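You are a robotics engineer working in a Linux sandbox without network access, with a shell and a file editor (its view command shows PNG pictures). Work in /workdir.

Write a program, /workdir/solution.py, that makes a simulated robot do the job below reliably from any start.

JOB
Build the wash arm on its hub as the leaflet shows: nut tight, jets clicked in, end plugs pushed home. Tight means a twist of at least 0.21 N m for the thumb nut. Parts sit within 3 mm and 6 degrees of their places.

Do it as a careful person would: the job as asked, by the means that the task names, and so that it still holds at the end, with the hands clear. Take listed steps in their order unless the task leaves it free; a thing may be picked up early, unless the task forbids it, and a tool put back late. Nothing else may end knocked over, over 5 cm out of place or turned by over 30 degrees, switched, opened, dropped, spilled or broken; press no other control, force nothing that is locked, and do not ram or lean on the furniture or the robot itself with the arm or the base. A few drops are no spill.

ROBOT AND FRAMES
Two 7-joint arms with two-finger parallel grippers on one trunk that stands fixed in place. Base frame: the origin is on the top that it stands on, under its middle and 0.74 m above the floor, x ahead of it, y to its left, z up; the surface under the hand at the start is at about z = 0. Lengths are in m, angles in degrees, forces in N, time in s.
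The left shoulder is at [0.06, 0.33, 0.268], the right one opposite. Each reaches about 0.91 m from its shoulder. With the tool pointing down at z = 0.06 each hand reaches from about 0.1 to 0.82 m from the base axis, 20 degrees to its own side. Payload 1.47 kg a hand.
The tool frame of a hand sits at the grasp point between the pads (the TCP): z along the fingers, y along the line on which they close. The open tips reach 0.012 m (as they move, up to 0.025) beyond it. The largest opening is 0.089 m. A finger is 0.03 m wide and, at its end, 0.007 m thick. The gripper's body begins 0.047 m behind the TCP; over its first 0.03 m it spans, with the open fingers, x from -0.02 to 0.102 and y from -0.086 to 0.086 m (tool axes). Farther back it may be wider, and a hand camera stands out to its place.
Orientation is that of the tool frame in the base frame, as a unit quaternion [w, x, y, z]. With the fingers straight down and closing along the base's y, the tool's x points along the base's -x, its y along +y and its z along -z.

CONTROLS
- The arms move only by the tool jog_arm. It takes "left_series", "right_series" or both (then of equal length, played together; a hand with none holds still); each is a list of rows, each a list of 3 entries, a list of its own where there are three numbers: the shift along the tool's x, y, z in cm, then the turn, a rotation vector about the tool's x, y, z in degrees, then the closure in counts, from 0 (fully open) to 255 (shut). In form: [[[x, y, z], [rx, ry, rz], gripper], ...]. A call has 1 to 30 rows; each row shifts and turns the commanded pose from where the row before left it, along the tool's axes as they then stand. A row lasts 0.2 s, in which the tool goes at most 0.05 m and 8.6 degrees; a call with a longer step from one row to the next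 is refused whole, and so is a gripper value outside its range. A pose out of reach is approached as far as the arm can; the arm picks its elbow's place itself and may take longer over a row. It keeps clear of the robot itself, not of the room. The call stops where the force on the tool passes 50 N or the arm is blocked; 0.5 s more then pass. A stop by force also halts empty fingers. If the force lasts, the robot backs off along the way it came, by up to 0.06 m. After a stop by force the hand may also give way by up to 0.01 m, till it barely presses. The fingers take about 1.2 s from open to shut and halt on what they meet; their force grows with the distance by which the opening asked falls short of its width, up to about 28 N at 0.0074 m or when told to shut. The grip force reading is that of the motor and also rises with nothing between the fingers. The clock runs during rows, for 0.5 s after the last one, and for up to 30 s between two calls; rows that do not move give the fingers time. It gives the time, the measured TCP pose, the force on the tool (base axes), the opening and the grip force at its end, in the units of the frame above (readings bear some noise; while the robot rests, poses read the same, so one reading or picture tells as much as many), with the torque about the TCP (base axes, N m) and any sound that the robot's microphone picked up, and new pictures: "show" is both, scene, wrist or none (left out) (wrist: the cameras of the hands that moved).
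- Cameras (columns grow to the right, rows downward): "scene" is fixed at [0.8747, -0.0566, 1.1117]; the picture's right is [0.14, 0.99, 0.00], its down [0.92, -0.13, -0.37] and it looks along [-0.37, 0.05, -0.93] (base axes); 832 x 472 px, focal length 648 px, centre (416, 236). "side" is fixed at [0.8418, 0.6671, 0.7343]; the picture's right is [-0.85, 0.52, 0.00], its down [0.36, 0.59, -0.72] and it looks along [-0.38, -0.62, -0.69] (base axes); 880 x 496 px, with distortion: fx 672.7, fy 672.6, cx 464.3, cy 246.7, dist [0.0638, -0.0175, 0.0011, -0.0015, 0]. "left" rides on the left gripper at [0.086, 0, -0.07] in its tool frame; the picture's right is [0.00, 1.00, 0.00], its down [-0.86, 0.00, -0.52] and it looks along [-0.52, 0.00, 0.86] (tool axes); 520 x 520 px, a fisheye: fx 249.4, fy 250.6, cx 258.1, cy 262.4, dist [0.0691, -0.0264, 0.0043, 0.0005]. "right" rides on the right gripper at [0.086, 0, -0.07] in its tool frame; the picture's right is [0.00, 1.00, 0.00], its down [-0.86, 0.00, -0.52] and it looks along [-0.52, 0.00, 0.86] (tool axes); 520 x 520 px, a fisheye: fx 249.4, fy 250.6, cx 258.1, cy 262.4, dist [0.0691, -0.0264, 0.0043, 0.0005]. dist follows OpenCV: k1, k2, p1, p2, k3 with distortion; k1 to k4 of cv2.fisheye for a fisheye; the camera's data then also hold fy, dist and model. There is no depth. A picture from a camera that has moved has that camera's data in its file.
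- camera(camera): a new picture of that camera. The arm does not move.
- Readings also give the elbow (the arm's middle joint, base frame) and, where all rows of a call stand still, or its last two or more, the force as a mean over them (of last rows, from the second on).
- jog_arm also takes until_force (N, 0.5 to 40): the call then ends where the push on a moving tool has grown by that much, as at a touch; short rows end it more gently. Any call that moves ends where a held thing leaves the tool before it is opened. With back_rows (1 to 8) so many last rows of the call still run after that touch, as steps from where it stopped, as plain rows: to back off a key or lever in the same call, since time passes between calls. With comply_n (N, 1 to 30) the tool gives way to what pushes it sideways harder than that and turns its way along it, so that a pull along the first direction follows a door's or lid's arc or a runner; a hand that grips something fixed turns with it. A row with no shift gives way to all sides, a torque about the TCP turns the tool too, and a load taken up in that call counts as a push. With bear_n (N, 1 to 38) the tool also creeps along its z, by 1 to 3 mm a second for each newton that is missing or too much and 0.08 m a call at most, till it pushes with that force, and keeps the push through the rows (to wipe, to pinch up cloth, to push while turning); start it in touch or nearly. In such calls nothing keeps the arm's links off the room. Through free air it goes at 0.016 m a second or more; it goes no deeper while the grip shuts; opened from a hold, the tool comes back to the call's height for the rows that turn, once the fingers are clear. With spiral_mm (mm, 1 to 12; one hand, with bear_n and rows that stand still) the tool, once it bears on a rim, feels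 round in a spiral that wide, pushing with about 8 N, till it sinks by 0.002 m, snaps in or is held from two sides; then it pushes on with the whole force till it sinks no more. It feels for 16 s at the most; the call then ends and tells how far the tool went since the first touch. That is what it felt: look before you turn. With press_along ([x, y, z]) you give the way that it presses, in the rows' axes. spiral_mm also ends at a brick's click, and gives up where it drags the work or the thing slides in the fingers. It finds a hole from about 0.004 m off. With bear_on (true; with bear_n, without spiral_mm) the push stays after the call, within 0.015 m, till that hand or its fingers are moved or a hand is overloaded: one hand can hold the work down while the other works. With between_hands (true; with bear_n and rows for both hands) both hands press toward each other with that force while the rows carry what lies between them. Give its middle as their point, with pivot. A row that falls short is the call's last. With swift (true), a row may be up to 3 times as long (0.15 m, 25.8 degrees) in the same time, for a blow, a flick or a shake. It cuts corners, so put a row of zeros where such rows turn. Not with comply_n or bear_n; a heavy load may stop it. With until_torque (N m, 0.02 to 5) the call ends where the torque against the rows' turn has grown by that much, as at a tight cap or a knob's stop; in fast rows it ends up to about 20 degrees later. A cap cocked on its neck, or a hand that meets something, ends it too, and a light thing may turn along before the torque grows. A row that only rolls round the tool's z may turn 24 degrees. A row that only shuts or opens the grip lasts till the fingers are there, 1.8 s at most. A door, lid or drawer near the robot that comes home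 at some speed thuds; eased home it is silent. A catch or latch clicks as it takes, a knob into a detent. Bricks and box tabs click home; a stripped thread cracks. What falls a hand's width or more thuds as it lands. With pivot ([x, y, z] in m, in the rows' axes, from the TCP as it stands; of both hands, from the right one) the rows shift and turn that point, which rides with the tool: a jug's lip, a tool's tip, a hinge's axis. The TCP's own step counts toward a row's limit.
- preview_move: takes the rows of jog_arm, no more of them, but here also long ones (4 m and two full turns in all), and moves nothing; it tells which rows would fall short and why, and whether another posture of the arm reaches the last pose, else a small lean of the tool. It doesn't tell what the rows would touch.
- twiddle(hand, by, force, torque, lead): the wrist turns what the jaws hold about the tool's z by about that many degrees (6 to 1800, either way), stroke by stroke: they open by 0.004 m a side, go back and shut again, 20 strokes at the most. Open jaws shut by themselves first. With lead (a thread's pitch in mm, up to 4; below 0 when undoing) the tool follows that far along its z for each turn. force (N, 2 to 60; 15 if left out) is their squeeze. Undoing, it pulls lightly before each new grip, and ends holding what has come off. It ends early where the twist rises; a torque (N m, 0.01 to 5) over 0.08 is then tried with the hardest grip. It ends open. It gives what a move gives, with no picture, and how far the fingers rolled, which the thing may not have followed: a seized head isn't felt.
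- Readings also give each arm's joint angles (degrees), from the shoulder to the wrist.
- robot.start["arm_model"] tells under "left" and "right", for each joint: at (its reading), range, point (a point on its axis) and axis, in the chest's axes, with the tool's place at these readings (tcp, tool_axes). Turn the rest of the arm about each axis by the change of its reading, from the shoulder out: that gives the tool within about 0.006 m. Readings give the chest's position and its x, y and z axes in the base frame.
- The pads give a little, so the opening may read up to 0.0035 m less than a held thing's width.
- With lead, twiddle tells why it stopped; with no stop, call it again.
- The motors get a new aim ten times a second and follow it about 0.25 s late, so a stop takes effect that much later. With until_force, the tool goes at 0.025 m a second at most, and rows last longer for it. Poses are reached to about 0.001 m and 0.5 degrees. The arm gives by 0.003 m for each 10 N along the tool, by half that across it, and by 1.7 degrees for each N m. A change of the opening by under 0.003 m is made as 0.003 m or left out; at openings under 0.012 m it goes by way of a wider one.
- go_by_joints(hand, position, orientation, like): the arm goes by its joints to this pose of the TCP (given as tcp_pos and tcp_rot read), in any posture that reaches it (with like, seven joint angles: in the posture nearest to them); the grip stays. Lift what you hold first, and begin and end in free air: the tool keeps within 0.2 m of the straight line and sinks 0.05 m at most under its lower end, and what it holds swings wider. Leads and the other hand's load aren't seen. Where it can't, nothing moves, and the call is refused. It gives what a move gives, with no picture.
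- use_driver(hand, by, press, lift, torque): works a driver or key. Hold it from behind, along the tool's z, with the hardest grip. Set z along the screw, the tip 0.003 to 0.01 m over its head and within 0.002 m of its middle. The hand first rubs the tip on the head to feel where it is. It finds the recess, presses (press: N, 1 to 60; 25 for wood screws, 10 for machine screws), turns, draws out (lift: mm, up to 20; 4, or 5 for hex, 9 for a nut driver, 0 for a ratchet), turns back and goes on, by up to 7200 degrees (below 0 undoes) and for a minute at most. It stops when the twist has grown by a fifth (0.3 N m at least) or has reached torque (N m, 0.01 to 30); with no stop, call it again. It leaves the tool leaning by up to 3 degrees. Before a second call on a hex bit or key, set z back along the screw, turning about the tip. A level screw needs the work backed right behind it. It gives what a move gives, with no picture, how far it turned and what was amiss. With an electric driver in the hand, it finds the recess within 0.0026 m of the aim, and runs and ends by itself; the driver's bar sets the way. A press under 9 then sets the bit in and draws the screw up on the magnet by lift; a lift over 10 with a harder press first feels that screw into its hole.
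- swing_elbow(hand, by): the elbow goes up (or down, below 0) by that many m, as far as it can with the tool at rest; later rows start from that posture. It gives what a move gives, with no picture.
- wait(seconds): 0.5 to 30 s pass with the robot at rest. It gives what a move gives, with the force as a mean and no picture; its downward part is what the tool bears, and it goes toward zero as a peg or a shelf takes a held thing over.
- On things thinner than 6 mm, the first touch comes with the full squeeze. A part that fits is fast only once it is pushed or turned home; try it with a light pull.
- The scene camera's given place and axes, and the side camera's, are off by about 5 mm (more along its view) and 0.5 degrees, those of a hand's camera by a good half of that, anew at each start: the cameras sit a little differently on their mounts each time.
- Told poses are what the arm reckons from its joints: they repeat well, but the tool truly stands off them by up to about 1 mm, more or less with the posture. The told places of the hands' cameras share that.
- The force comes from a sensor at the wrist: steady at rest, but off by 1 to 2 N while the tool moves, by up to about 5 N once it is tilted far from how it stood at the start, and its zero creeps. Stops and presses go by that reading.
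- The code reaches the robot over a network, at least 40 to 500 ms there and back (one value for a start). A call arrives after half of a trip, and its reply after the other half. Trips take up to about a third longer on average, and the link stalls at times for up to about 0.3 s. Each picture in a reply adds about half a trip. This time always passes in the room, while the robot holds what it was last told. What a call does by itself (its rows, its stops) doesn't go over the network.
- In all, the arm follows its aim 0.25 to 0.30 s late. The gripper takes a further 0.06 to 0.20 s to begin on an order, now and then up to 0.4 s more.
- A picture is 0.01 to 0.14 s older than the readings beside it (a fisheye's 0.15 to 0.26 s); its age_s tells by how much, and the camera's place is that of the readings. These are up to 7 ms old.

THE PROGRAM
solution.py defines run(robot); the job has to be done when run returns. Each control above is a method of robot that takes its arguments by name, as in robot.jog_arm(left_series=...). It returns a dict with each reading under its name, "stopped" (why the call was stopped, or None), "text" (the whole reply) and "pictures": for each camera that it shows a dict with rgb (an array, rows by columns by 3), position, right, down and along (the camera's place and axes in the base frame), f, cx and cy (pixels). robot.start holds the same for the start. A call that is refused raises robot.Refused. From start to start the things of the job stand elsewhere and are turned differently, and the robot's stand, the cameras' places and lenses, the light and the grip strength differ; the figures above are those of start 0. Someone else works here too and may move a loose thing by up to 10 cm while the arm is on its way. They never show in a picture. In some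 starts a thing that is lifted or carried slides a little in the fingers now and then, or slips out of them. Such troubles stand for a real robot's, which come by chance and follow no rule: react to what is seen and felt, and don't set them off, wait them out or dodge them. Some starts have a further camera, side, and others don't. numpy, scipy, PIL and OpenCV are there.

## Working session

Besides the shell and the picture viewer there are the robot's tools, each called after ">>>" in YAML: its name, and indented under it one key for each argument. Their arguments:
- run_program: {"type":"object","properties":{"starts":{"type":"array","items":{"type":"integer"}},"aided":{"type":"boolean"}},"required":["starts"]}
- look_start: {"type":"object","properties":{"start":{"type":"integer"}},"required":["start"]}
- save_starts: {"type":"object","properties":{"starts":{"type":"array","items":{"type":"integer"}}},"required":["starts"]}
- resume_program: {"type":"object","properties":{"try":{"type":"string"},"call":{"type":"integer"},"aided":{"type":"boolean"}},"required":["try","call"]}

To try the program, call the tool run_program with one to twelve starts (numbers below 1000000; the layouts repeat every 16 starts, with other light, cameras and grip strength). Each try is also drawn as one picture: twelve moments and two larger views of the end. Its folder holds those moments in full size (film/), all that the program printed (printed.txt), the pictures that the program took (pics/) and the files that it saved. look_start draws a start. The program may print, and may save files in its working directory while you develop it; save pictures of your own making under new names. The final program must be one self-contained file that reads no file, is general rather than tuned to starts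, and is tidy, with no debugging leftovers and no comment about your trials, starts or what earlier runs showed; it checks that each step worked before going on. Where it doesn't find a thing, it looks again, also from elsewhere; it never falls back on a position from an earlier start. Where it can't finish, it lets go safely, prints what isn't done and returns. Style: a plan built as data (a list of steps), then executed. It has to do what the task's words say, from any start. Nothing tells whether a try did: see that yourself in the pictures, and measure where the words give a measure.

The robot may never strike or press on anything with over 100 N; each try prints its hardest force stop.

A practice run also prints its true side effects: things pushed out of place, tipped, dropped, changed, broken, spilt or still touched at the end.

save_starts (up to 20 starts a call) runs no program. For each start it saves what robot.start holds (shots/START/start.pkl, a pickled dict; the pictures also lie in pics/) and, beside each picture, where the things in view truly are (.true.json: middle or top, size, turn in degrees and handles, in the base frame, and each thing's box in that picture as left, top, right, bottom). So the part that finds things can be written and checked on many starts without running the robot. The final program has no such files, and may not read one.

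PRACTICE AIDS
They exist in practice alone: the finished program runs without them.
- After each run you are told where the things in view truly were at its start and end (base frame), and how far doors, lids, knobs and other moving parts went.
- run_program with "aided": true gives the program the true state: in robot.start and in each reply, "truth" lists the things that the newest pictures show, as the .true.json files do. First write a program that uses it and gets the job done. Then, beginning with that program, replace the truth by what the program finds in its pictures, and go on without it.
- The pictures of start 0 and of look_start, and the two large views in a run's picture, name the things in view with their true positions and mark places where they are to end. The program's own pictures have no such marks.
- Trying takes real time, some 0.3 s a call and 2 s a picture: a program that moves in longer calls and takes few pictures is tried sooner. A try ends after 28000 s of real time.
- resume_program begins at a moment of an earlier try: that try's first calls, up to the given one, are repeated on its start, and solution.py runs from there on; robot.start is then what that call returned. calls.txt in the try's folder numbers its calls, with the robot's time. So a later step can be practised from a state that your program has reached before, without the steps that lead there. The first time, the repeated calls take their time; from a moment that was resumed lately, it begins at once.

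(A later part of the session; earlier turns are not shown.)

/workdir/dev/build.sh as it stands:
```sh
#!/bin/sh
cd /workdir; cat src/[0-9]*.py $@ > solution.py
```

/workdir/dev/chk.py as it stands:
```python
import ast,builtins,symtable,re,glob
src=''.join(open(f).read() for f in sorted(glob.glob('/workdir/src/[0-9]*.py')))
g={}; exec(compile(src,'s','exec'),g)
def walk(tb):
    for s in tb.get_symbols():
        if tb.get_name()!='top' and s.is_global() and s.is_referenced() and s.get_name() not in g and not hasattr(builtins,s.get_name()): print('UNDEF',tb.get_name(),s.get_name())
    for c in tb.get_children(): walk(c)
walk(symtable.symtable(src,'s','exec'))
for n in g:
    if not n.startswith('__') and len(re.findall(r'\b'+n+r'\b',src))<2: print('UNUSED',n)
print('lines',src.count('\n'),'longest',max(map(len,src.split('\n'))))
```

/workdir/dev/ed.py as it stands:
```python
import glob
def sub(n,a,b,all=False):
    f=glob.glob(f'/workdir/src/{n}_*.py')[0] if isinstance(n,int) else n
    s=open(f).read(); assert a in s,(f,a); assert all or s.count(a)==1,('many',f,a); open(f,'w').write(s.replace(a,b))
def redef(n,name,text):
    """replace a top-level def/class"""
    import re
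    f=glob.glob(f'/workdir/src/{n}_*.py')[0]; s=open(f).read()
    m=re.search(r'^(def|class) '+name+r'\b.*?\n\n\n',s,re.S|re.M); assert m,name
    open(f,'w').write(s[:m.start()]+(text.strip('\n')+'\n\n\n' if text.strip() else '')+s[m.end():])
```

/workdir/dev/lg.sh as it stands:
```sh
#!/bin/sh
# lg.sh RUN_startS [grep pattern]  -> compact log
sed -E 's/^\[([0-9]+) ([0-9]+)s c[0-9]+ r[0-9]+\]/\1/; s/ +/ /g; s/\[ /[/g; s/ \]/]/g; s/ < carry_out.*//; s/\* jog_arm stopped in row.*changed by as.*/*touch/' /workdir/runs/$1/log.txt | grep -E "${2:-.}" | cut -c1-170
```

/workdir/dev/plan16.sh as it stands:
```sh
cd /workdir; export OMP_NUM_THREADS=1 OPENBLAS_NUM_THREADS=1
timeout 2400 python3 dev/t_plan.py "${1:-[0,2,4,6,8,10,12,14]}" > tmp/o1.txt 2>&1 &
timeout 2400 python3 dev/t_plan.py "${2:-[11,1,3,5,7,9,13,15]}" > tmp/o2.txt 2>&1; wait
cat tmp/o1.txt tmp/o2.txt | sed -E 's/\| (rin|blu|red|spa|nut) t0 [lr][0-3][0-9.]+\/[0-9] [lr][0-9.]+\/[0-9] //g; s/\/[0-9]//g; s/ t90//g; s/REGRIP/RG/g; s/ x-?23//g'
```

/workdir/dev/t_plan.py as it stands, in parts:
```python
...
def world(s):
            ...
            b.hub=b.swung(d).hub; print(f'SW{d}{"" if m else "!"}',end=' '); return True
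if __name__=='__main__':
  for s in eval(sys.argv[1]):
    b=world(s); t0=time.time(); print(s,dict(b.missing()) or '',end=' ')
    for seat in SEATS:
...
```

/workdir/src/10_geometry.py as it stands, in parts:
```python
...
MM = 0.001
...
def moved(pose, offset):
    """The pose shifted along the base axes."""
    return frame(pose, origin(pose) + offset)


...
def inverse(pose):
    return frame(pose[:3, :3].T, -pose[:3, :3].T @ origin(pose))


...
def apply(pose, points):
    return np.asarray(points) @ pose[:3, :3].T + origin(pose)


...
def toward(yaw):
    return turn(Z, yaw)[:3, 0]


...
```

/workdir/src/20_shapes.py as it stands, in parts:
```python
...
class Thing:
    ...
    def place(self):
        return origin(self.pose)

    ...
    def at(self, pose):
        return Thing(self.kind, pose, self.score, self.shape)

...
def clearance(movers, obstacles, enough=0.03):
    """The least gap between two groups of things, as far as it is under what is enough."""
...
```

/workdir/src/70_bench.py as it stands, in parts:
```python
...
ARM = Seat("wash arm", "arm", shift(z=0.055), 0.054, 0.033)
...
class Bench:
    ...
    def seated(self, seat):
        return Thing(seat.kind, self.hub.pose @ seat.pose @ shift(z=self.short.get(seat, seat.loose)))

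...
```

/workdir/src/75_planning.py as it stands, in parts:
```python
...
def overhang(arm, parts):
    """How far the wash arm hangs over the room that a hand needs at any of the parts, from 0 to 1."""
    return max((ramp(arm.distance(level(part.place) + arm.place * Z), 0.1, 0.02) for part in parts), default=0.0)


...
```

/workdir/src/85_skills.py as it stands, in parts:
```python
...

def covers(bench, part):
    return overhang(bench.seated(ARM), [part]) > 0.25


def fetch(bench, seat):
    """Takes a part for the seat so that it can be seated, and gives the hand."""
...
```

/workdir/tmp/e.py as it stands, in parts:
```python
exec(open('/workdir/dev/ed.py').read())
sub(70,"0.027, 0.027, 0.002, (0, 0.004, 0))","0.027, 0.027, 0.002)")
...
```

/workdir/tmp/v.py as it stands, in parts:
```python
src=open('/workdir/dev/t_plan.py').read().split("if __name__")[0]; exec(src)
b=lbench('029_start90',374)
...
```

```bash
cd /workdir; export OMP_NUM_THREADS=1 OPENBLAS_NUM_THREADS=1; python3 - <<'E'
exec(open('dev/ed.py').read())
redef(85,'covers','''def covers(bench, part):
    """Whether the wash arm hangs nearer over a part than it has to."""
    along, across, _ = np.abs(apply(inverse(bench.hub.pose), part.place))
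    return overhang(bench.seated(ARM), [part]) > 0.25 and across < 2 * along
''')
sub('/workdir/dev/t_plan.py',"b=world(s); t0=time.time();","b=world(s%16); t0=time.time(); shove(b,s);")
sub('/workdir/dev/t_plan.py',"if __name__","""def shove(b,s):
    rng=np.random.default_rng(s)
    while s>15:
        h=b.hub.at(moved(b.hub.pose,rng.uniform(.07,.1)*toward(rng.uniform(0,360))))
        if clearance([h],b.things)>.002: b.hub=h; print('hub',(h.place[:2]/MM).round(),end=' '); return
if __name__""")
E
nohup sh dev/plan16.sh "[16,18,20,22,24,26,28,30]" "[27,17,19,21,23,25,29,31]" > tmp/p16.txt 2>&1 &
dev/lg.sh 029_start88 | grep -B12 -A3 'SETBACK no hand' | cut -c1-140 | head -50; echo; dev/lg.sh 029_start95 | grep -B14 -A8 'SETBACK no hand' | cut -c1-140
```

```text
39 hub hub [493.9 -96. 0.] t0 h0.0 s0.59 ERR[0.9 -0.] (t0 y93.0)
39 hub hub [493.8 -95.6 0.] t0 h0.0 s0.50 ERR[0.8 0.4] (t0 y93.0)
39 load [-0.7 -0.1 21.5] ax[1.3 -0. -100.] ring [494.1 -96.3 109.4] t0 h-138.9 s0.67 ERR[0.1 0.7 0.4] (t0 y90.0)
40 try 0 [0.1 0.3 0.]
42 feel 8 short 0.3 F[0.1 0. 0.]
43 *touch
43 feel 10 short 6.4 F[-0.2 0.3 0.6]
47 hub hub [493.6 -96.3 0.] t0 h0.0 s0.56 ERR[0.6 -0.3] (t0 y93.0)
47 sits bearing ring True ring [493.6 -96.3 34.5] t0 h0.0 s0.00 ERR[0.6 -0.3 -0.5] (t0 y90.0) 1.05 short 0.0
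47 STEP fit the wash arm
47 route right [544. -408.2 42.4] z[-0. 0. -1.] cam-71 w42 o56 cost0.8 q[-3 14 1 114 0 51 70]
54 part arm [532.9 -408. 23.7] t14 h-72.7 s0.57 ERR[-3.1 1. -2.3] (t0 y-72.0)
54 SETBACK no hand can get there < start_on < approach < take < fetch < fit_part
54 > let_go
54 STEP fit the wash arm
54 route right [502.9 -408. 70.] z[0. -0. -1.] cam0 w75 o89 cost0.4 q[-7 -8 3 140 1 49 -4]
--
334 feel 8 short 0.7 F[0.9 1.2 0.4]
335 *touch
335 feel 10 short 6.7 F[0.6 0.5 3.3]
339 hub rotor [490.8 -94.2 0.] t0 h4.2 s0.51
339 sits middle jet on the first side True blue jet [579.6 -87.7 70.] t0 h0.0 s0.00 ERR[-1.4 2.3 0.] (t0 y-44.0) 1.63 short 1.0
339 STEP fit the middle jet on the second side
339 > seek
339 route right [585.6 -134.1 130.] z[0. -0. -1.] cam90 w75 o89 cost0.3 q[18 6 -1 113 0 61 -73]
343 route right [578.8 -55.4 130.] z[0. -0. -1.] cam45 w75 o89 cost0.2 q[23 18 -2 98 1 65 -24]
346 route right [528.1 101.1 34.6] z[0. -0. -1.] cam20 w16 o30 cost0.6 q[42 24 -2 100 1 56 19]
349 part blue jet [526.8 102. 11.] t0 h-40.3 s2.01 ERR[-1.2 1. -0.] (t180 y-157.0)
350 part blue jet [526.3 102.3 11.3] t177 h156.4 s2.01 ERR[-1.7 1.3 0.3] (t180 y-157.0)
351 SETBACK no hand can get there < start_on < approach < take < fetch < fit_part
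351 > let_go
351 STEP fit the middle jet on the second side
351 route right [496.3 102.3 70.] z[0. -0. -1.] cam0 w75 o89 cost0.2 q[46 18 -2 107 1 55 44]

554 feel 4 short 0.6 F[0.3 0.7 -0.3]
556 took w30.0 (plan 28.5) load [22.6 0. 15.7] ax[-100. -0.1 0.]
556 route left [353.3 -304.4 70.7] z[-0. 0. -1.] cam-75 w29 o43 cost0.8 q[68 31 0 89 0 60 -6]
557 route right [442.5 -633.1 70.9] z[-0. -0. -1.] cam-75 w30 o44 cost1.0 q[-33 6 3 120 0 54 45]
561 hub rotor [403.8 -488.1 -0.] t0 h-74.7 s0.58
562 hub rotor [403.9 -488.1 -0.] t0 h-74.8 s0.58
564 feel 4 short 0.4 F[0.5 0.5 0.2]
565 route left [353.9 -304.3 70.7] z[-0. 0. -1.] cam-75 w29 o43 cost-1.5 q[68 31 0 89 0 60 -6]
566 hub rotor [402.5 -488.4 -0.] t0 h-74.6 s0.56
566 hub rotor [402.4 -488.4 -0.] t0 h-74.7 s0.56
566 load [22.6 0. 15.6] ax[-100. 0. -0.7] plug [288.7 -257. 125.6] t90 h105.4 s0.48 ERR[-0.3 -0. -0.4] (t0 y105.0)
567 hub rotor [401.7 -489.3 0.] t0 h-74.9 s0.40
567 hub rotor [401.9 -489.1 0.] t0 h-74.7 s0.46
567 load [22.6 0.1 14.5] ax[-99.2 -0. 12.8] plug [348.7 -292.4 56.] t98 h105.4 s0.45 ERR[-0.3 0.6 1.] (t0 y105.0)
568 SETBACK no hand can get there < start_on < approach < seat_part < fit_part
568 > let_go
570 > lay_down
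570 route left [320.3 -172.7 44.5] z[0. 0. -1.] cam-1 w29 o43 cost-1.9 q[70 28 -1 94 0 58 68]
575 *touch
575 feel 3 short 2.8 F[-0.2 0.3 0.3]
579 part plug [343.4 -173. 28.5] t90 h179.1 s1.24 ERR[-0.6 0. -0.5] (t0 y179.0)
579 STEP fit the second end plug
579 route left [320.4 -172.6 44.3] z[0. 0. -1.] cam-1 w29 o43 cost0.9 q[70 28 -1 94 0 58 68]
```

```bash
cd /workdir; dev/lg.sh 029_start91 | grep -B34 -A30 'SETBACK the second' | cut -c1-150; grep spiral runs/029_start91/full.txt | cut -c1-20,110-420
```

```text
539 route right [356.5 -435.2 26.3] z[0. 0. -1.] cam28 w29 o43 cost2.6 q[-25 -21 -7 153 -3 47 -58]
542 part plug [376.5 -424.2 10.5] t90 h-151.0 s0.75 ERR[0.5 0.8 0.5] (t8 y-151.0)
543 part plug [376.5 -424.3 10.5] t90 h-151.0 s0.75 ERR[0.5 0.7 0.5] (t8 y-151.0)
545 feel 4 short 0.2 F[0.2 0.4 -1.2]
547 took w30.0 (plan 28.5) load [23.1 0. 15.9] ax[-100. 0.3 0.2]
547 route right [463.3 -755.3 71.] z[0. -0. -1.] cam99 w29 o43 cost1.2 q[-55 37 1 80 0 63 -154]
548 route left [407.3 -408.6 67.2] z[0.1 -0.6 -0.8] cam-81 w30 o44 cost2.0 q[46 38 23 96 -4 10 -17]
552 hub rotor [432.2 -565.3 -0.] t0 h97.4 s0.52
553 hub rotor [432.7 -565.3 -0.] t0 h97.5 s0.52
555 feel 4 short 0.7 F[0.3 0.2 1.]
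556 route right [457.5 -754.8 71.] z[0. -0. -1.] cam97 w29 o43 cost-1.3 q[-56 35 1 82 0 62 -152]
557 hub rotor [433.5 -566.2 0.] t0 h97.5 s0.61
557 hub rotor [433.7 -566.2 0.] t0 h97.5 s0.57
557 load [23.1 0. 14.2] ax[-100. 0. -0.5] plug [416.1 -822.2 127.] t89 h-82.5 s0.44 ERR[0.1 0.8 2.] (t10 y-82.0)
558 hub rotor [432.7 -566.9 0.] t0 h97.6 s0.43
558 hub rotor [432.8 -567. 0.] t0 h97.6 s0.48
558 load [23.1 0. 14.2] ax[-100. 0. -1.1] plug [460.4 -767.2 55.] t90 h-82.5 s0.50 ERR[-0.6 0.8 2.] (t9 y-82.0)
563 push [460.9 -776.3 69.6] F[-1.1 -3. -1.]
564 push [460.8 -776.4 69.2] F[-0.7 -2.6 -1.3]
565 hub rotor [432.6 -567. -0.] t0 h97.5 s0.46
565 load [23.1 0.1 14.3] ax[-100. 0. -1.4] plug [460.4 -768.1 54.1] t90 h-82.5 s0.47 ERR[-0.6 0.9 2.1] (t9 y-83.0)
569 push [459. -776.3 69.5] F[0.5 -3.8 -0.5]
570 push [459.5 -776.5 69.] F[-0.6 -0.9 0.5]
571 hub rotor [432.5 -566.9 -0.] t0 h97.3 s0.41
571 load [23.1 0.2 14.2] ax[-100. 0. -1.2] plug [459.5 -768.3 54.1] t90 h-82.7 s0.48 ERR[0.5 0.7 2.1] (t9 y-83.0)
575 push [456.9 -775.6 70.5] F[2.4 -1.6 -2.1]
576 push [457.2 -775.8 69.4] F[0.4 1.5 -0.6]
577 hub rotor [429.9 -566.4 -0.] t0 h98.0 s0.38
577 load [23.1 0.1 14.1] ax[-100. -0. -1.] plug [457.8 -768.4 54.7] t90 h-82.8 s0.48 ERR[-0.2 0.6 2.7] (t9 y-83.0)
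581 push [460.9 -774.6 70.6] F[-2.3 -4.7 -0.9]
582 push [460.7 -774.7 70.2] F[-1.9 -1.8 -0.3]
583 push [460.7 -774.8 70.3] F[-2. -1.4 -0.9]
584 hub rotor [431.7 -565.9 -0.] t0 h97.5 s0.46
584 load [23.1 0.2 14.1] ax[-100. -0. -1.7] plug [459.4 -766.6 54.7] t90 h-82.1 s0.50 ERR[0.4 0.4 2.7] (t9 y-82.0)
584 SETBACK the second end plug does not go in < feed_in < seat_part < fit_part
584 > let_go
587 > lay_down
587 route right [361.7 -691.1 26.9] z[0. -0. -1.] cam30 w29 o43 cost0.3 q[-56 14 -1 114 0 51 -87]
593 *touch
593 feel 3 short 3.7 F[0.3 0.3 -0.7]
597 part plug [379.1 -681. 10.5] t90 h-149.9 s0.87 ERR[0.1 0. -0.5] (t0 y-150.0)
597 STEP fit the second end plug
597 route right [359.2 -692.5 26.3] z[-0. 0. -1.] cam30 w29 o43 cost2.1 q[-56 14 -1 115 0 51 -87]
598 part plug [379.2 -681.1 10.6] t90 h-149.9 s0.92 ERR[0.2 -0.1 -0.4] (t0 y-150.0)
599 part plug [379.4 -681. 10.5] t90 h-149.9 s0.93 ERR[0.4 0. -0.5] (t0 y-150.0)
601 feel 4 short 0.7 F[0.1 0.1 -1.2]
603 took w30.0 (plan 28.5) load [23.3 0. 15.3] ax[-100. -0.1 -0.1]
603 route right [456.7 -755.5 70.3] z[-0. 0. -1.] cam97 w29 o43 cost2.1 q[-56 36 1 82 0 63 -152]
604 route left [410.8 -407.1 67.2] z[0.1 -0.6 -0.8] cam-83 w30 o44 cost3.0 q[44 39 25 95 -2 11 -21]
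608 hub rotor [430.7 -563.5 -0.] t0 h96.9 s0.53
609 hub rotor [431.4 -563.7 -0.] t0 h97.0 s0.52
611 feel 4 short 0.9 F[0.4 0.3 1.]
612 route right [454.7 -753.5 70.3] z[-0. 0. -1.] cam97 w29 o43 cost-0.3 q[-56 35 1 83 0 62 -152]
613 hub rotor [432.1 -565.2 0.] t0 h96.8 s0.65
613 hub rotor [432.1 -565.2 0.] t0 h96.8 s0.62
613 load [23.3 -0. 14.4] ax[-100. -0. 0.2] plug [412.1 -821.1 126.1] t90 h-82.8 s0.57 ERR[0.1 -0.1 1.1] (t0 y-82.0)
614 hub rotor [431.4 -565.3 0.] t0 h97.0 s0.47
614 hub rotor [431.8 -565.6 0.] t0 h96.8 s0.47
614 load [23.3 -0. 14.4] ax[-100. -0. 0.5] plug [456.4 -766.5 55.1] t90 h-83.4 s0.58 ERR[0.4 -0.5 0.1] (t0 y-83.0)
619 push [454.5 -770. 69.1] F[1.8 -3.4 2.1]
620 push [454.7 -770. 69.] F[1.8 -1. 1.4]
621 push [454.8 -770.1 69.3] F[0.7 -0.4 0.6]
621 inserted short 18.2
627 hub rotor [432.7 -565.7 0.] t0 h96.2 s0.51
627 sits second end plug True plug [452.5 -747.6 55.] t90 h-83.8 s0.00 ERR[-0.5 0.4 1.] (t4 y-83.0) 0.61 short 19.0
433 r jog_arm {'righ2955133457e-09, -0.008774848979071397]} [ 497.3 -757.8   72.4] E [-6.4 17.1  3. ] 0.0 F [ 1.  -0.8 -0.7] q [ -45   34    1   97   -4   45 -149] the right tool went since the first touch: [-0.0026, 0.0073, 0.0018] | stopped in row 10 (right hand): it sank and bears again, or is held from two sides; the commande
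562 r jog_arm {'righ5034697422e-09, 0.010564023236896527]} [ 460.5 -776.5   70.6] E [-1.1  7.8  1.7] 1.3 F [-0.1 -7.5 -3. ] q [ -50   35    2   94   -3   51 -144] the right tool went since the first touch: [0.0008, 0.0007, 0.0005]
568 r jog_arm {'righ7042954061e-09, 0.013757548235926531]} [ 458.4 -776.    69.9] E [-2.5  8.5  0.9] 2.4 F [ 0.7 -7.9 -1.4] q [ -53   34    4   97    0   48 -146] the right tool went since the first touch: [-0.0005, 0.0007, -0.0001]
574 r jog_arm {'righ6135292492e-10, 0.011805716056209177]} [ 455.1 -775.2   72. ] E [-8.1  8.8  2. ] 4.4 F [ 6.4 -9.  -5.5] q [ -50   32    3  101   -4   44 -142] the right tool went since the first touch: [-0.0066, 0.0019, 0.0017]
580 r jog_arm {'righ229536364e-09, 0.009832681030751718]} [ 461.6 -774.4   71.1] E [4.4 9.5 3.2] 2.0 F [-4.4 -6.6  0.7] q [ -51   34    4   96   -4   48 -142] the right tool went since the first touch: [0.0074, 0.003, 0.0022]
618 r jog_arm {'righ687844891e-10, -0.005066338581169172]} [ 453.9 -769.8   69.5] E [-3.7 13.5  0. ] 3.9 F [ 4.2 -7.6  1. ] q [ -49   32    2  102   -4   43 -140] the right tool went since the first touch: [-0.0022, 0.0053, -0.0011]
```

```bash
cd /workdir; sed -n 1,50p src/10_geometry.py; cat src/60_hand.py
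```

```text
"""Builds the dishwasher wash arm on its hub, in the order of the leaflet.

Poses are 4 x 4 matrices in the base frame. Lengths are in metres and angles in degrees; the
tables of part sizes are in millimetres.
"""
from collections import Counter
from copy import copy
from dataclasses import dataclass, replace
from functools import lru_cache, partial
from itertools import product

import cv2
import numpy as np
from scipy.spatial.transform import Rotation

MM = 0.001
X, Y, Z = np.eye(3)


# ---------------------------------------------------------------- geometry

def shift(x=0.0, y=0.0, z=0.0):
    return frame(np.eye(3), (x, y, z))


def turn(axis, degrees):
    return frame(Rotation.from_rotvec(np.radians(degrees) * np.asarray(axis)).as_matrix(), (0, 0, 0))


def frame(axes, origin):
    pose = np.eye(4)
    pose[:3, :3], pose[:3, 3] = np.asarray(axes)[:3, :3], origin
    return pose


def flat(place, yaw=0.0):
    return frame(turn(Z, yaw), place)


def moved(pose, offset):
    """The pose shifted along the base axes."""
    return frame(pose, origin(pose) + offset)


def turned(pose, axis, degrees, about=None):
    """The pose turned about a base axis through a point, by default its own origin."""
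    about = origin(pose) if about is None else about
    return shift(*about) @ turn(axis, degrees) @ shift(*-about) @ pose


# ---------------------------------------------------------------- moving a hand

STIFFNESS = 2200.0
FIRM_PUSH = 36.0


class Setback(Exception):
    """Something did not go as planned; looking again and trying anew may mend it."""


class Lost(Setback):
    """One of the large things is not where it was believed to be."""


class Refusal(Setback):
    """A move could not be made."""


class Hand:
    """One arm with its gripper and camera. Both hands share the newest readings.

    aim: the commanded pose; load: the part held, in the tool frame; route: the route that it is on.
    """

    def __init__(self, robot, readings, side):
        self.robot, self.readings, self.side = robot, readings, side
        self.linkage = Linkage(robot.start, side)
        self.mount = NOMINAL_MOUNT
        self.closure = 0
        self.overviews = []
        self.picture = self.load = self.route = self.taking_route = None
        self.aim, self.idle_force = self.pose, self.force

    @property
    def pose(self):
        quaternion = np.roll(self.readings[self.side + "_tcp_rot"], -1)
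        return frame(Rotation.from_quat(quaternion).as_matrix(), self.readings[self.side + "_tcp_pos"])

    @property
    def posture(self):
        return np.radians(self.readings[self.side + "_joint angles"])

    @property
    def force(self):
        return np.array(self.readings[self.side + "_force"])

    @property
    def contact_force(self):
        return self.force - self.idle_force

    @property
    def opening(self):
        return self.readings[self.side + "_grip_width"]

    def call(self, control, end=None, may_stop=False, **arguments):
        try:
            reply = getattr(self.robot, control)(**arguments)
        except self.robot.Refused as refusal:
            raise Refusal(str(refusal)) from refusal
        self.readings.update(reply)
        self.aim = self.pose if reply["stopped"] or end is None else end
        if self.load and self.opening < 5 * MM:
            kind, self.load = self.load.kind, None
            raise Setback(f"the {kind} slipped out of the fingers")
        if reply["stopped"] and not may_stop:
            raise Setback(reply["stopped"])
        return reply

    def series(self, poses):
        """The argument of jog_arm that leads this hand through the poses."""
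        steps = [inverse(start) @ end for start, end in zip([self.aim] + poses, poses)]
        turns = [Rotation.from_matrix(step[:3, :3]).as_rotvec(degrees=True) for step in steps]
        return {self.side + "_series": [[(100 * origin(step)).tolist(), rotation.tolist(), self.closure]
                                        for step, rotation in zip(steps, turns)]}

    def jog(self, poses, **options):
        if len(poses) > 30:
            self.jog(poses[:-30])
        return self.call("jog_arm", poses[-1], **self.series(poses[-30:]), **options)

    def move(self, target, step=0.025, **options):
        return self.jog(between(self.aim, target, step, 8), **options)

    def trim(self):
        """In free air, brings the record of the commanded pose to within the arm's play of the true one."""
        play = np.repeat([0.55 * MM, 0.005], 3)
        self.aim = nudged(self.pose, np.clip(twist_between(self.pose, self.aim), -play, play))

    def settle(self, target):
        """Moves to a pose in free air, and corrects what the move left over."""
        for _ in range(3):
            self.move(target)
            self.trim()
            if all(apart(self.pose, target) < (1.3 * MM, 0.8)):
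                return
        if any(apart(self.pose, target) > (3 * MM, 2)):
            raise Setback("the arm fell short of its pose")

    def snapped(self, places):
        """The nearest places that the tool can take: it moves by whole millimetres."""
        return origin(self.pose) + np.round((places - origin(self.pose)) / MM) * MM

    def feel(self, target, force):
        """Moves gently toward the target until a push of that force, and gives how far it stays short."""
        self.move(target, max(4 * MM, apart(self.aim, target)[0] / 28), until_force=force, may_stop=True)
        return apart(self.pose, target)[0]

    def tare(self):
        """Notes the force reading at rest in free air."""
        self.jog([self.aim] * 2)
        self.idle_force = self.force

    def open_to(self, opening):
        self.load = None
        closure = int(np.clip(round(255 * (1 - opening / FULL_OPENING)), 0, 255))
        if closure != self.closure:
            self.closure = closure
            self.jog([self.aim])

    def go_by_joints(self, posture, halvings=3):
        """Goes to a posture; a move that is refused is tried again in halves."""
        pose = self.linkage.forward(posture[None])[0][0]
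        try:
            self.call("go_by_joints", pose, hand=self.side, position=origin(pose).tolist(), like=np.degrees(posture).tolist(),
                      orientation=np.roll(Rotation.from_matrix(pose[:3, :3]).as_quat(), 1).tolist())
        except Refusal:
            if not halvings:
                raise
            for waypoint in ((self.posture + posture) / 2, posture):
                self.go_by_joints(waypoint, halvings - 1)

    def look(self, target):
        """Moves to the target and gives the view from there, without the gripper and its load."""
        self.picture = self.jog(between(self.aim, target, 0.025, 8) + [target] * 2, show="wrist")["pictures"][self.side]
        self.trim()
        view = View(self.picture)
        axes = Rotation.from_matrix(view.pose[:3, :3] @ NOMINAL_MOUNT[:3, :3].T).as_matrix()
        tool = frame(axes, origin(self.pose))
        view.pose = tool @ self.mount
        view.mask(hull for thing in gripper(tool, self.opening)[:1] + carried(tool, self.load) for hull in thing.hulls())
        return view


def carried(tool, load):
    return [load.at(tool @ load.pose)] if load else []


def jog_together(hands, steps, rows=1, **options):
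    """Shifts one hand or both by a short step each, and keeps them there for the other rows."""
    targets = [moved(hand.aim, step) for hand, step in zip(hands, steps)]
    for hand, target in zip(hands, targets):
        options.update(hand.series([target] * rows))
    reply = hands[0].call("jog_arm", may_stop=True, **options)
    for hand, target in zip(hands, targets):
        hand.aim = hand.pose if reply["stopped"] else target
    return reply


def ease_off(hands):
    """Lets the hands yield until they hardly push any more."""
    for _ in range(8):
        if max(length(hand.contact_force) for hand in hands) > 3:
            jog_together(hands, [hand.contact_force / STIFFNESS for hand in hands])
    for hand in hands:
        hand.aim = hand.pose


def press(hand, direction, stroke):
    """Raises a hand's push bit by bit; gives whether it met a snap or a firm stop within the stroke."""
    start, snapped, firm, travel = origin(hand.pose), False, 0, 0.0
    for _ in range(60):
        push = -hand.contact_force @ direction
        firm += push > FIRM_PUSH
        if snapped or firm == 2 or travel > stroke:
            break
        error = min(push + 6, FIRM_PUSH + 3) * direction + hand.contact_force
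        snapped = "snap" in jog_together([hand], [unit(error) * min(length(error) / STIFFNESS, 3.5 * MM)])["text"]
        before, travel = travel, (origin(hand.pose) - start) @ direction
        firm *= travel - before < 0.7 * MM
    hand.jog([hand.pose], may_stop=True)
    return snapped or firm == 2


def squeeze(left, right, stroke):
    """Presses the hands toward each other, evenly and bit by bit; gives whether both met a firm stop within the stroke."""
    def span():
        return origin(right.pose) - origin(left.pose)

    narrowest, pushes = length(span()) - stroke, np.zeros(2)
    for _ in range(16):
        before = span()
        jog_together([left, right], [(pushes[1] - pushes[0]) / STIFFNESS * unit(before)] * 2, 6, between_hands=True,
                     bear_n=min(pushes.mean() + 9, FIRM_PUSH), pivot=(-before / 2 @ right.aim[:3, :3]).tolist())
        pushes = np.maximum([-left.contact_force, right.contact_force] @ unit(before), 0)
        firm = pushes.min() > FIRM_PUSH - 2 and length(before) - length(span()) < MM
        if firm or length(span()) < narrowest:
            break
    ease_off([left, right])
    return firm
```

```bash
cd /workdir; sleep 570; cat tmp/p16.txt
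```

```text
(no output)
```

```bash
cd /workdir; for i in $(seq 56); do [ -s tmp/p16.txt ] && break; sleep 10; done; cat tmp/p16.txt | cut -c1-420; wc -l tmp/o1.txt tmp/o2.txt
```

```text
hub [383. -35.] 16  | arm t0 r1.0 r0.3 yaw-60 | spa t61 r1.2 r0.4 | blu l3.8 l2.5 | blu l2.4 l1.4 | blu RG(t90)rough w23 x-6l1.7 l3.7 l2.7 | plu r1.1 r0.6 hold l0.5 2 yaw-60 | plu SW-10 l1.7 l0.8 hold r0.5 2 yaw-70 | push r1.1 92s
hub [607. -90.] 18  | arm t0 r1.3 r0.4 yaw20 | spa t49 l2.1 l0.8 | blu l3.0 l2.8 | blu RG(t90)r3.0 l2.6 l2.4 | blu RG(t90)rough w22 x-6l1.9 l2.5 l2.2 | red RG(t90)l2.1 l2.3 l2.3 | red RG(t90)rough w23 x-10l2.2 l2.5 l2.1 | plu SW50 l2.2 l1.1 hold r0.6 2 yaw70 | plu SW-110 l1.0 l0.4 hold r2.7 3 yaw-40 <70s> SW-20 | push r2.6 176s
hub [459.  40.] 20  | arm t0 r1.0 r0.3 yaw-40 | blu RG(t90)rough w22 x-10l1.5 l2.9 l2.7 | red RG(t90)l2.9 l3.4 l2.1 | plu r2.0 r1.1 hold l0.9 2 yaw-40 | plu SW-10 l1.9 l1.0 hold r0.5 2 yaw-50 | push r1.4 89s
hub [479.  70.] 22  | arm t0 r0.9 r0.3 yaw40 | nut t39 l2.4 l0.4 | plu l3.3 l2.6 hold r1.3 2 yaw40 | plu SW-70 l3.7 l1.5 hold r0.6 3 yaw-30 <75s> | push r3.3 179s
hub [427. -51.] 24  | arm t0 r1.5 r0.8 yaw-40 | nut t36 r2.2 r0.4 <37s> | blu SW20 l4.2 l3.4 | blu RG(t90)rough w24 x-10l2.2 SW20 r3.9 r2.5 | blu RG(t90)rough w23 x-6l1.7 RG(t90)l2.3 r2.4 r2.0 | blu RG(t90)rough w23 x-10l1.8 SW-10 r4.1 r3.3 | red r2.4 r1.8 | red l4.2 l2.7 | plu SW-30 r1.3 r0.8 hold l0.8 2 yaw-40 | plu SW-30 l1.4 l0.5 hold r0.5 2 yaw-70 | push r0.8 153s
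hub [ 492. -412.] 26  | arm t0 r0.5 r0.3 yaw20 | spa t59 r2.0 r0.4 | blu RG(t90)r1.3 r3.2 r2.5 | blu RG(t90)rough w22 x-10r2.5 r2.4 r1.5 | blu RG(t90)l1.7 r2.1 r1.8 | plu SW-70 r3.6 r1.3 hold l1.4 3 yaw-50 <32s> | plu SW-10 l1.0 l0.3 hold r0.6 2 yaw-60 | push r1.1 112s
hub [ 504. -113.] 28  | rin t40 r1.3 r0.4 | arm t0 r0.3 r0.2 yaw0 | spa t50 l2.0 l0.5 | blu l3.0 l2.2 | blu RG(t90)l0.8 SW-10 l2.4 l1.7 | red RG(t90)rough w23 x-6l1.8 r3.2 r1.4 | red RG(t90)rough w24 x-6l1.6 SW-10 l3.0 l1.8 | plu r2.3 r1.7 hold l2.1 3 yaw-20 | plu SW-20 l1.3 l0.6 hold r0.6 2 yaw-40 | push r0.6 99s
hub [355. -15.] 30  | arm t0 r1.1 r0.5 yaw-60 | nut l1.7 l1.2 | blu RG(t90)l1.9 SW-30 l3.8 l3.5 | red RG(t90)rough w24 x-6l1.4 l5.0 l3.9 | plu r1.4 r0.7 hold l0.5 2 yaw-90 | plu l1.6 l0.5 hold r0.6 2 yaw-90 | push r1.3 125s
hub [ 398. -483.] 27  | arm t0 r0.9 r0.4 yaw-20 | blu r2.4 r1.9 | blu r2.7 r2.5 | red RG(t90)r2.2 r3.8 r3.1 | plu SW-40 r3.0 r1.4 hold l1.5 3 yaw-60 | plu RG(t118)rough FAIL | push r2.1 88s
hub [566.  14.] 17  | arm t0 r0.9 r0.3 yaw0 | blu RG(t90)rough w24 x-6l1.1 r3.0 r2.0 | blu RG(t90)rough w23 x-6l1.6 r2.5 r1.7 | red SW-10 SW-10 t0 r1.7 r0.8 <35s> | red RG(t90)rough w19 x6r1.0 r2.6 r2.5 | plu SW-40 r1.2 r0.5 hold l0.4 2 yaw-60 | plu l1.2 l0.2 hold r0.5 2 yaw-60 | push r0.6 110s
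hub [ 516. -539.] 19  | arm t0 r0.7 r0.2 yaw-40 | spa RG(t58)r3.6 t0 r0.3 r0.1 | nut t41 r1.2 r0.4 | blu RG(t90)rough w24 x-6r1.3 r2.0 r1.8 | red r2.2 r1.8 | red RG(t180)rough w16 x-10r1.0 RG(t180)r2.7 r2.5 r1.7 | plu SW-30 SW-10 r2.0 r1.1 hold l2.3 3 yaw-80 | plu SW-170 SW-10! SW10 r3.3 r2.6 hold l2.7 3 yaw110 <138s> | push l2.4 223s
hub [528. -23.] 21  | arm t0 r0.8 r0.4 yaw0 | blu RG(t90)l2.9 l2.8 l2.7 | blu RG(t90)l3.0 r2.4 r1.8 | red l3.4 l2.6 | red RG(t90)rough w24 x-6l2.4 r2.6 r2.4 | plu SW40 l2.3 l0.7 hold r0.7 2 yaw40 | plu SW-60 l1.7 l0.9 hold r0.7 2 yaw-20 <67s> SW-20 | push r1.0 154s
hub [405.   2.] 23  | arm t0 r1.2 r0.4 yaw-60 | spa RG(t54)l3.7 t0 l1.0 l0.2 | nut | blu SW-80 l4.8 l2.9 <34s> | blu RG(t90)rough w23 x-6l2.0 r3.7 r2.7 | blu RG(t90)rough w24 x-6l2.4 SW-10 r5.3 r4.7 | red RG(t90)rough w23 x-10l1.3 SW50 l3.7 l3.5 | plu r2.4 r0.7 hold l0.5 2 yaw-100 | plu l1.7 l0.4 hold r0.5 2 yaw-100 | push r1.1 151s
hub [571. -73.] 25  | arm t0 r0.9 r0.2 yaw0 | nut l1.6 l0.7 | blu RG(t90)rough w22 x-6l1.5 SW-20 r4.0 r3.2 | blu RG(t90)rough w24 x-0l2.1 r4.3 r3.2 | plu SW-30 r4.4 r2.6 hold l0.4 3 yaw-50 | plu l1.4 l0.7 hold r0.5 2 yaw-50 | push r2.7 133s
hub [ 347. -584.] 29  | arm t0 r0.8 r0.4 yaw40 | blu RG(t90)rough w24 x-10r1.7 SW-20 r3.2 r1.6 | blu RG(t90)rough w24 x-6r2.1 SW-20 r4.1 r2.6 | plu SW-80 r2.6 r2.0 hold l1.8 3 yaw-80 <39s> | plu SW170 r1.6 r1.0 hold l2.5 3 yaw90 <58s> | push l1.9 195s
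hub [ 491. -449.] 31  | rin t31 r1.4 r0.3 | arm t0 r0.5 r0.4 yaw0 | nut t37 r2.4 r0.4 | blu RG(t90)r2.1 r1.6 r1.4 | blu RG(t90)rough w22 x6l1.8 r3.2 r2.0 | red RG(t90)rough w24 x6r1.5 r2.4 r2.2 | plu SW-50 r3.2 r2.3 hold l1.5 3 yaw-50 | plu SW-20 l1.5 l0.9 hold r0.6 2 yaw-70 <29s> | push r0.8 112s
   8 tmp/o1.txt
   8 tmp/o2.txt
  16 total
```

```bash
cd /workdir; dev/build.sh; python3 dev/chk.py; mkdir -p snap/030; cp src/*.py snap/030/; free -m | head -2; df -h /workdir | tail -1
```

```text
lines 2286 longest 144
               total        used        free      shared  buff/cache   available
Mem:            3984         390        3484          13         355        3593
/dev/vda        252G  5.4G   76G   7% /
```

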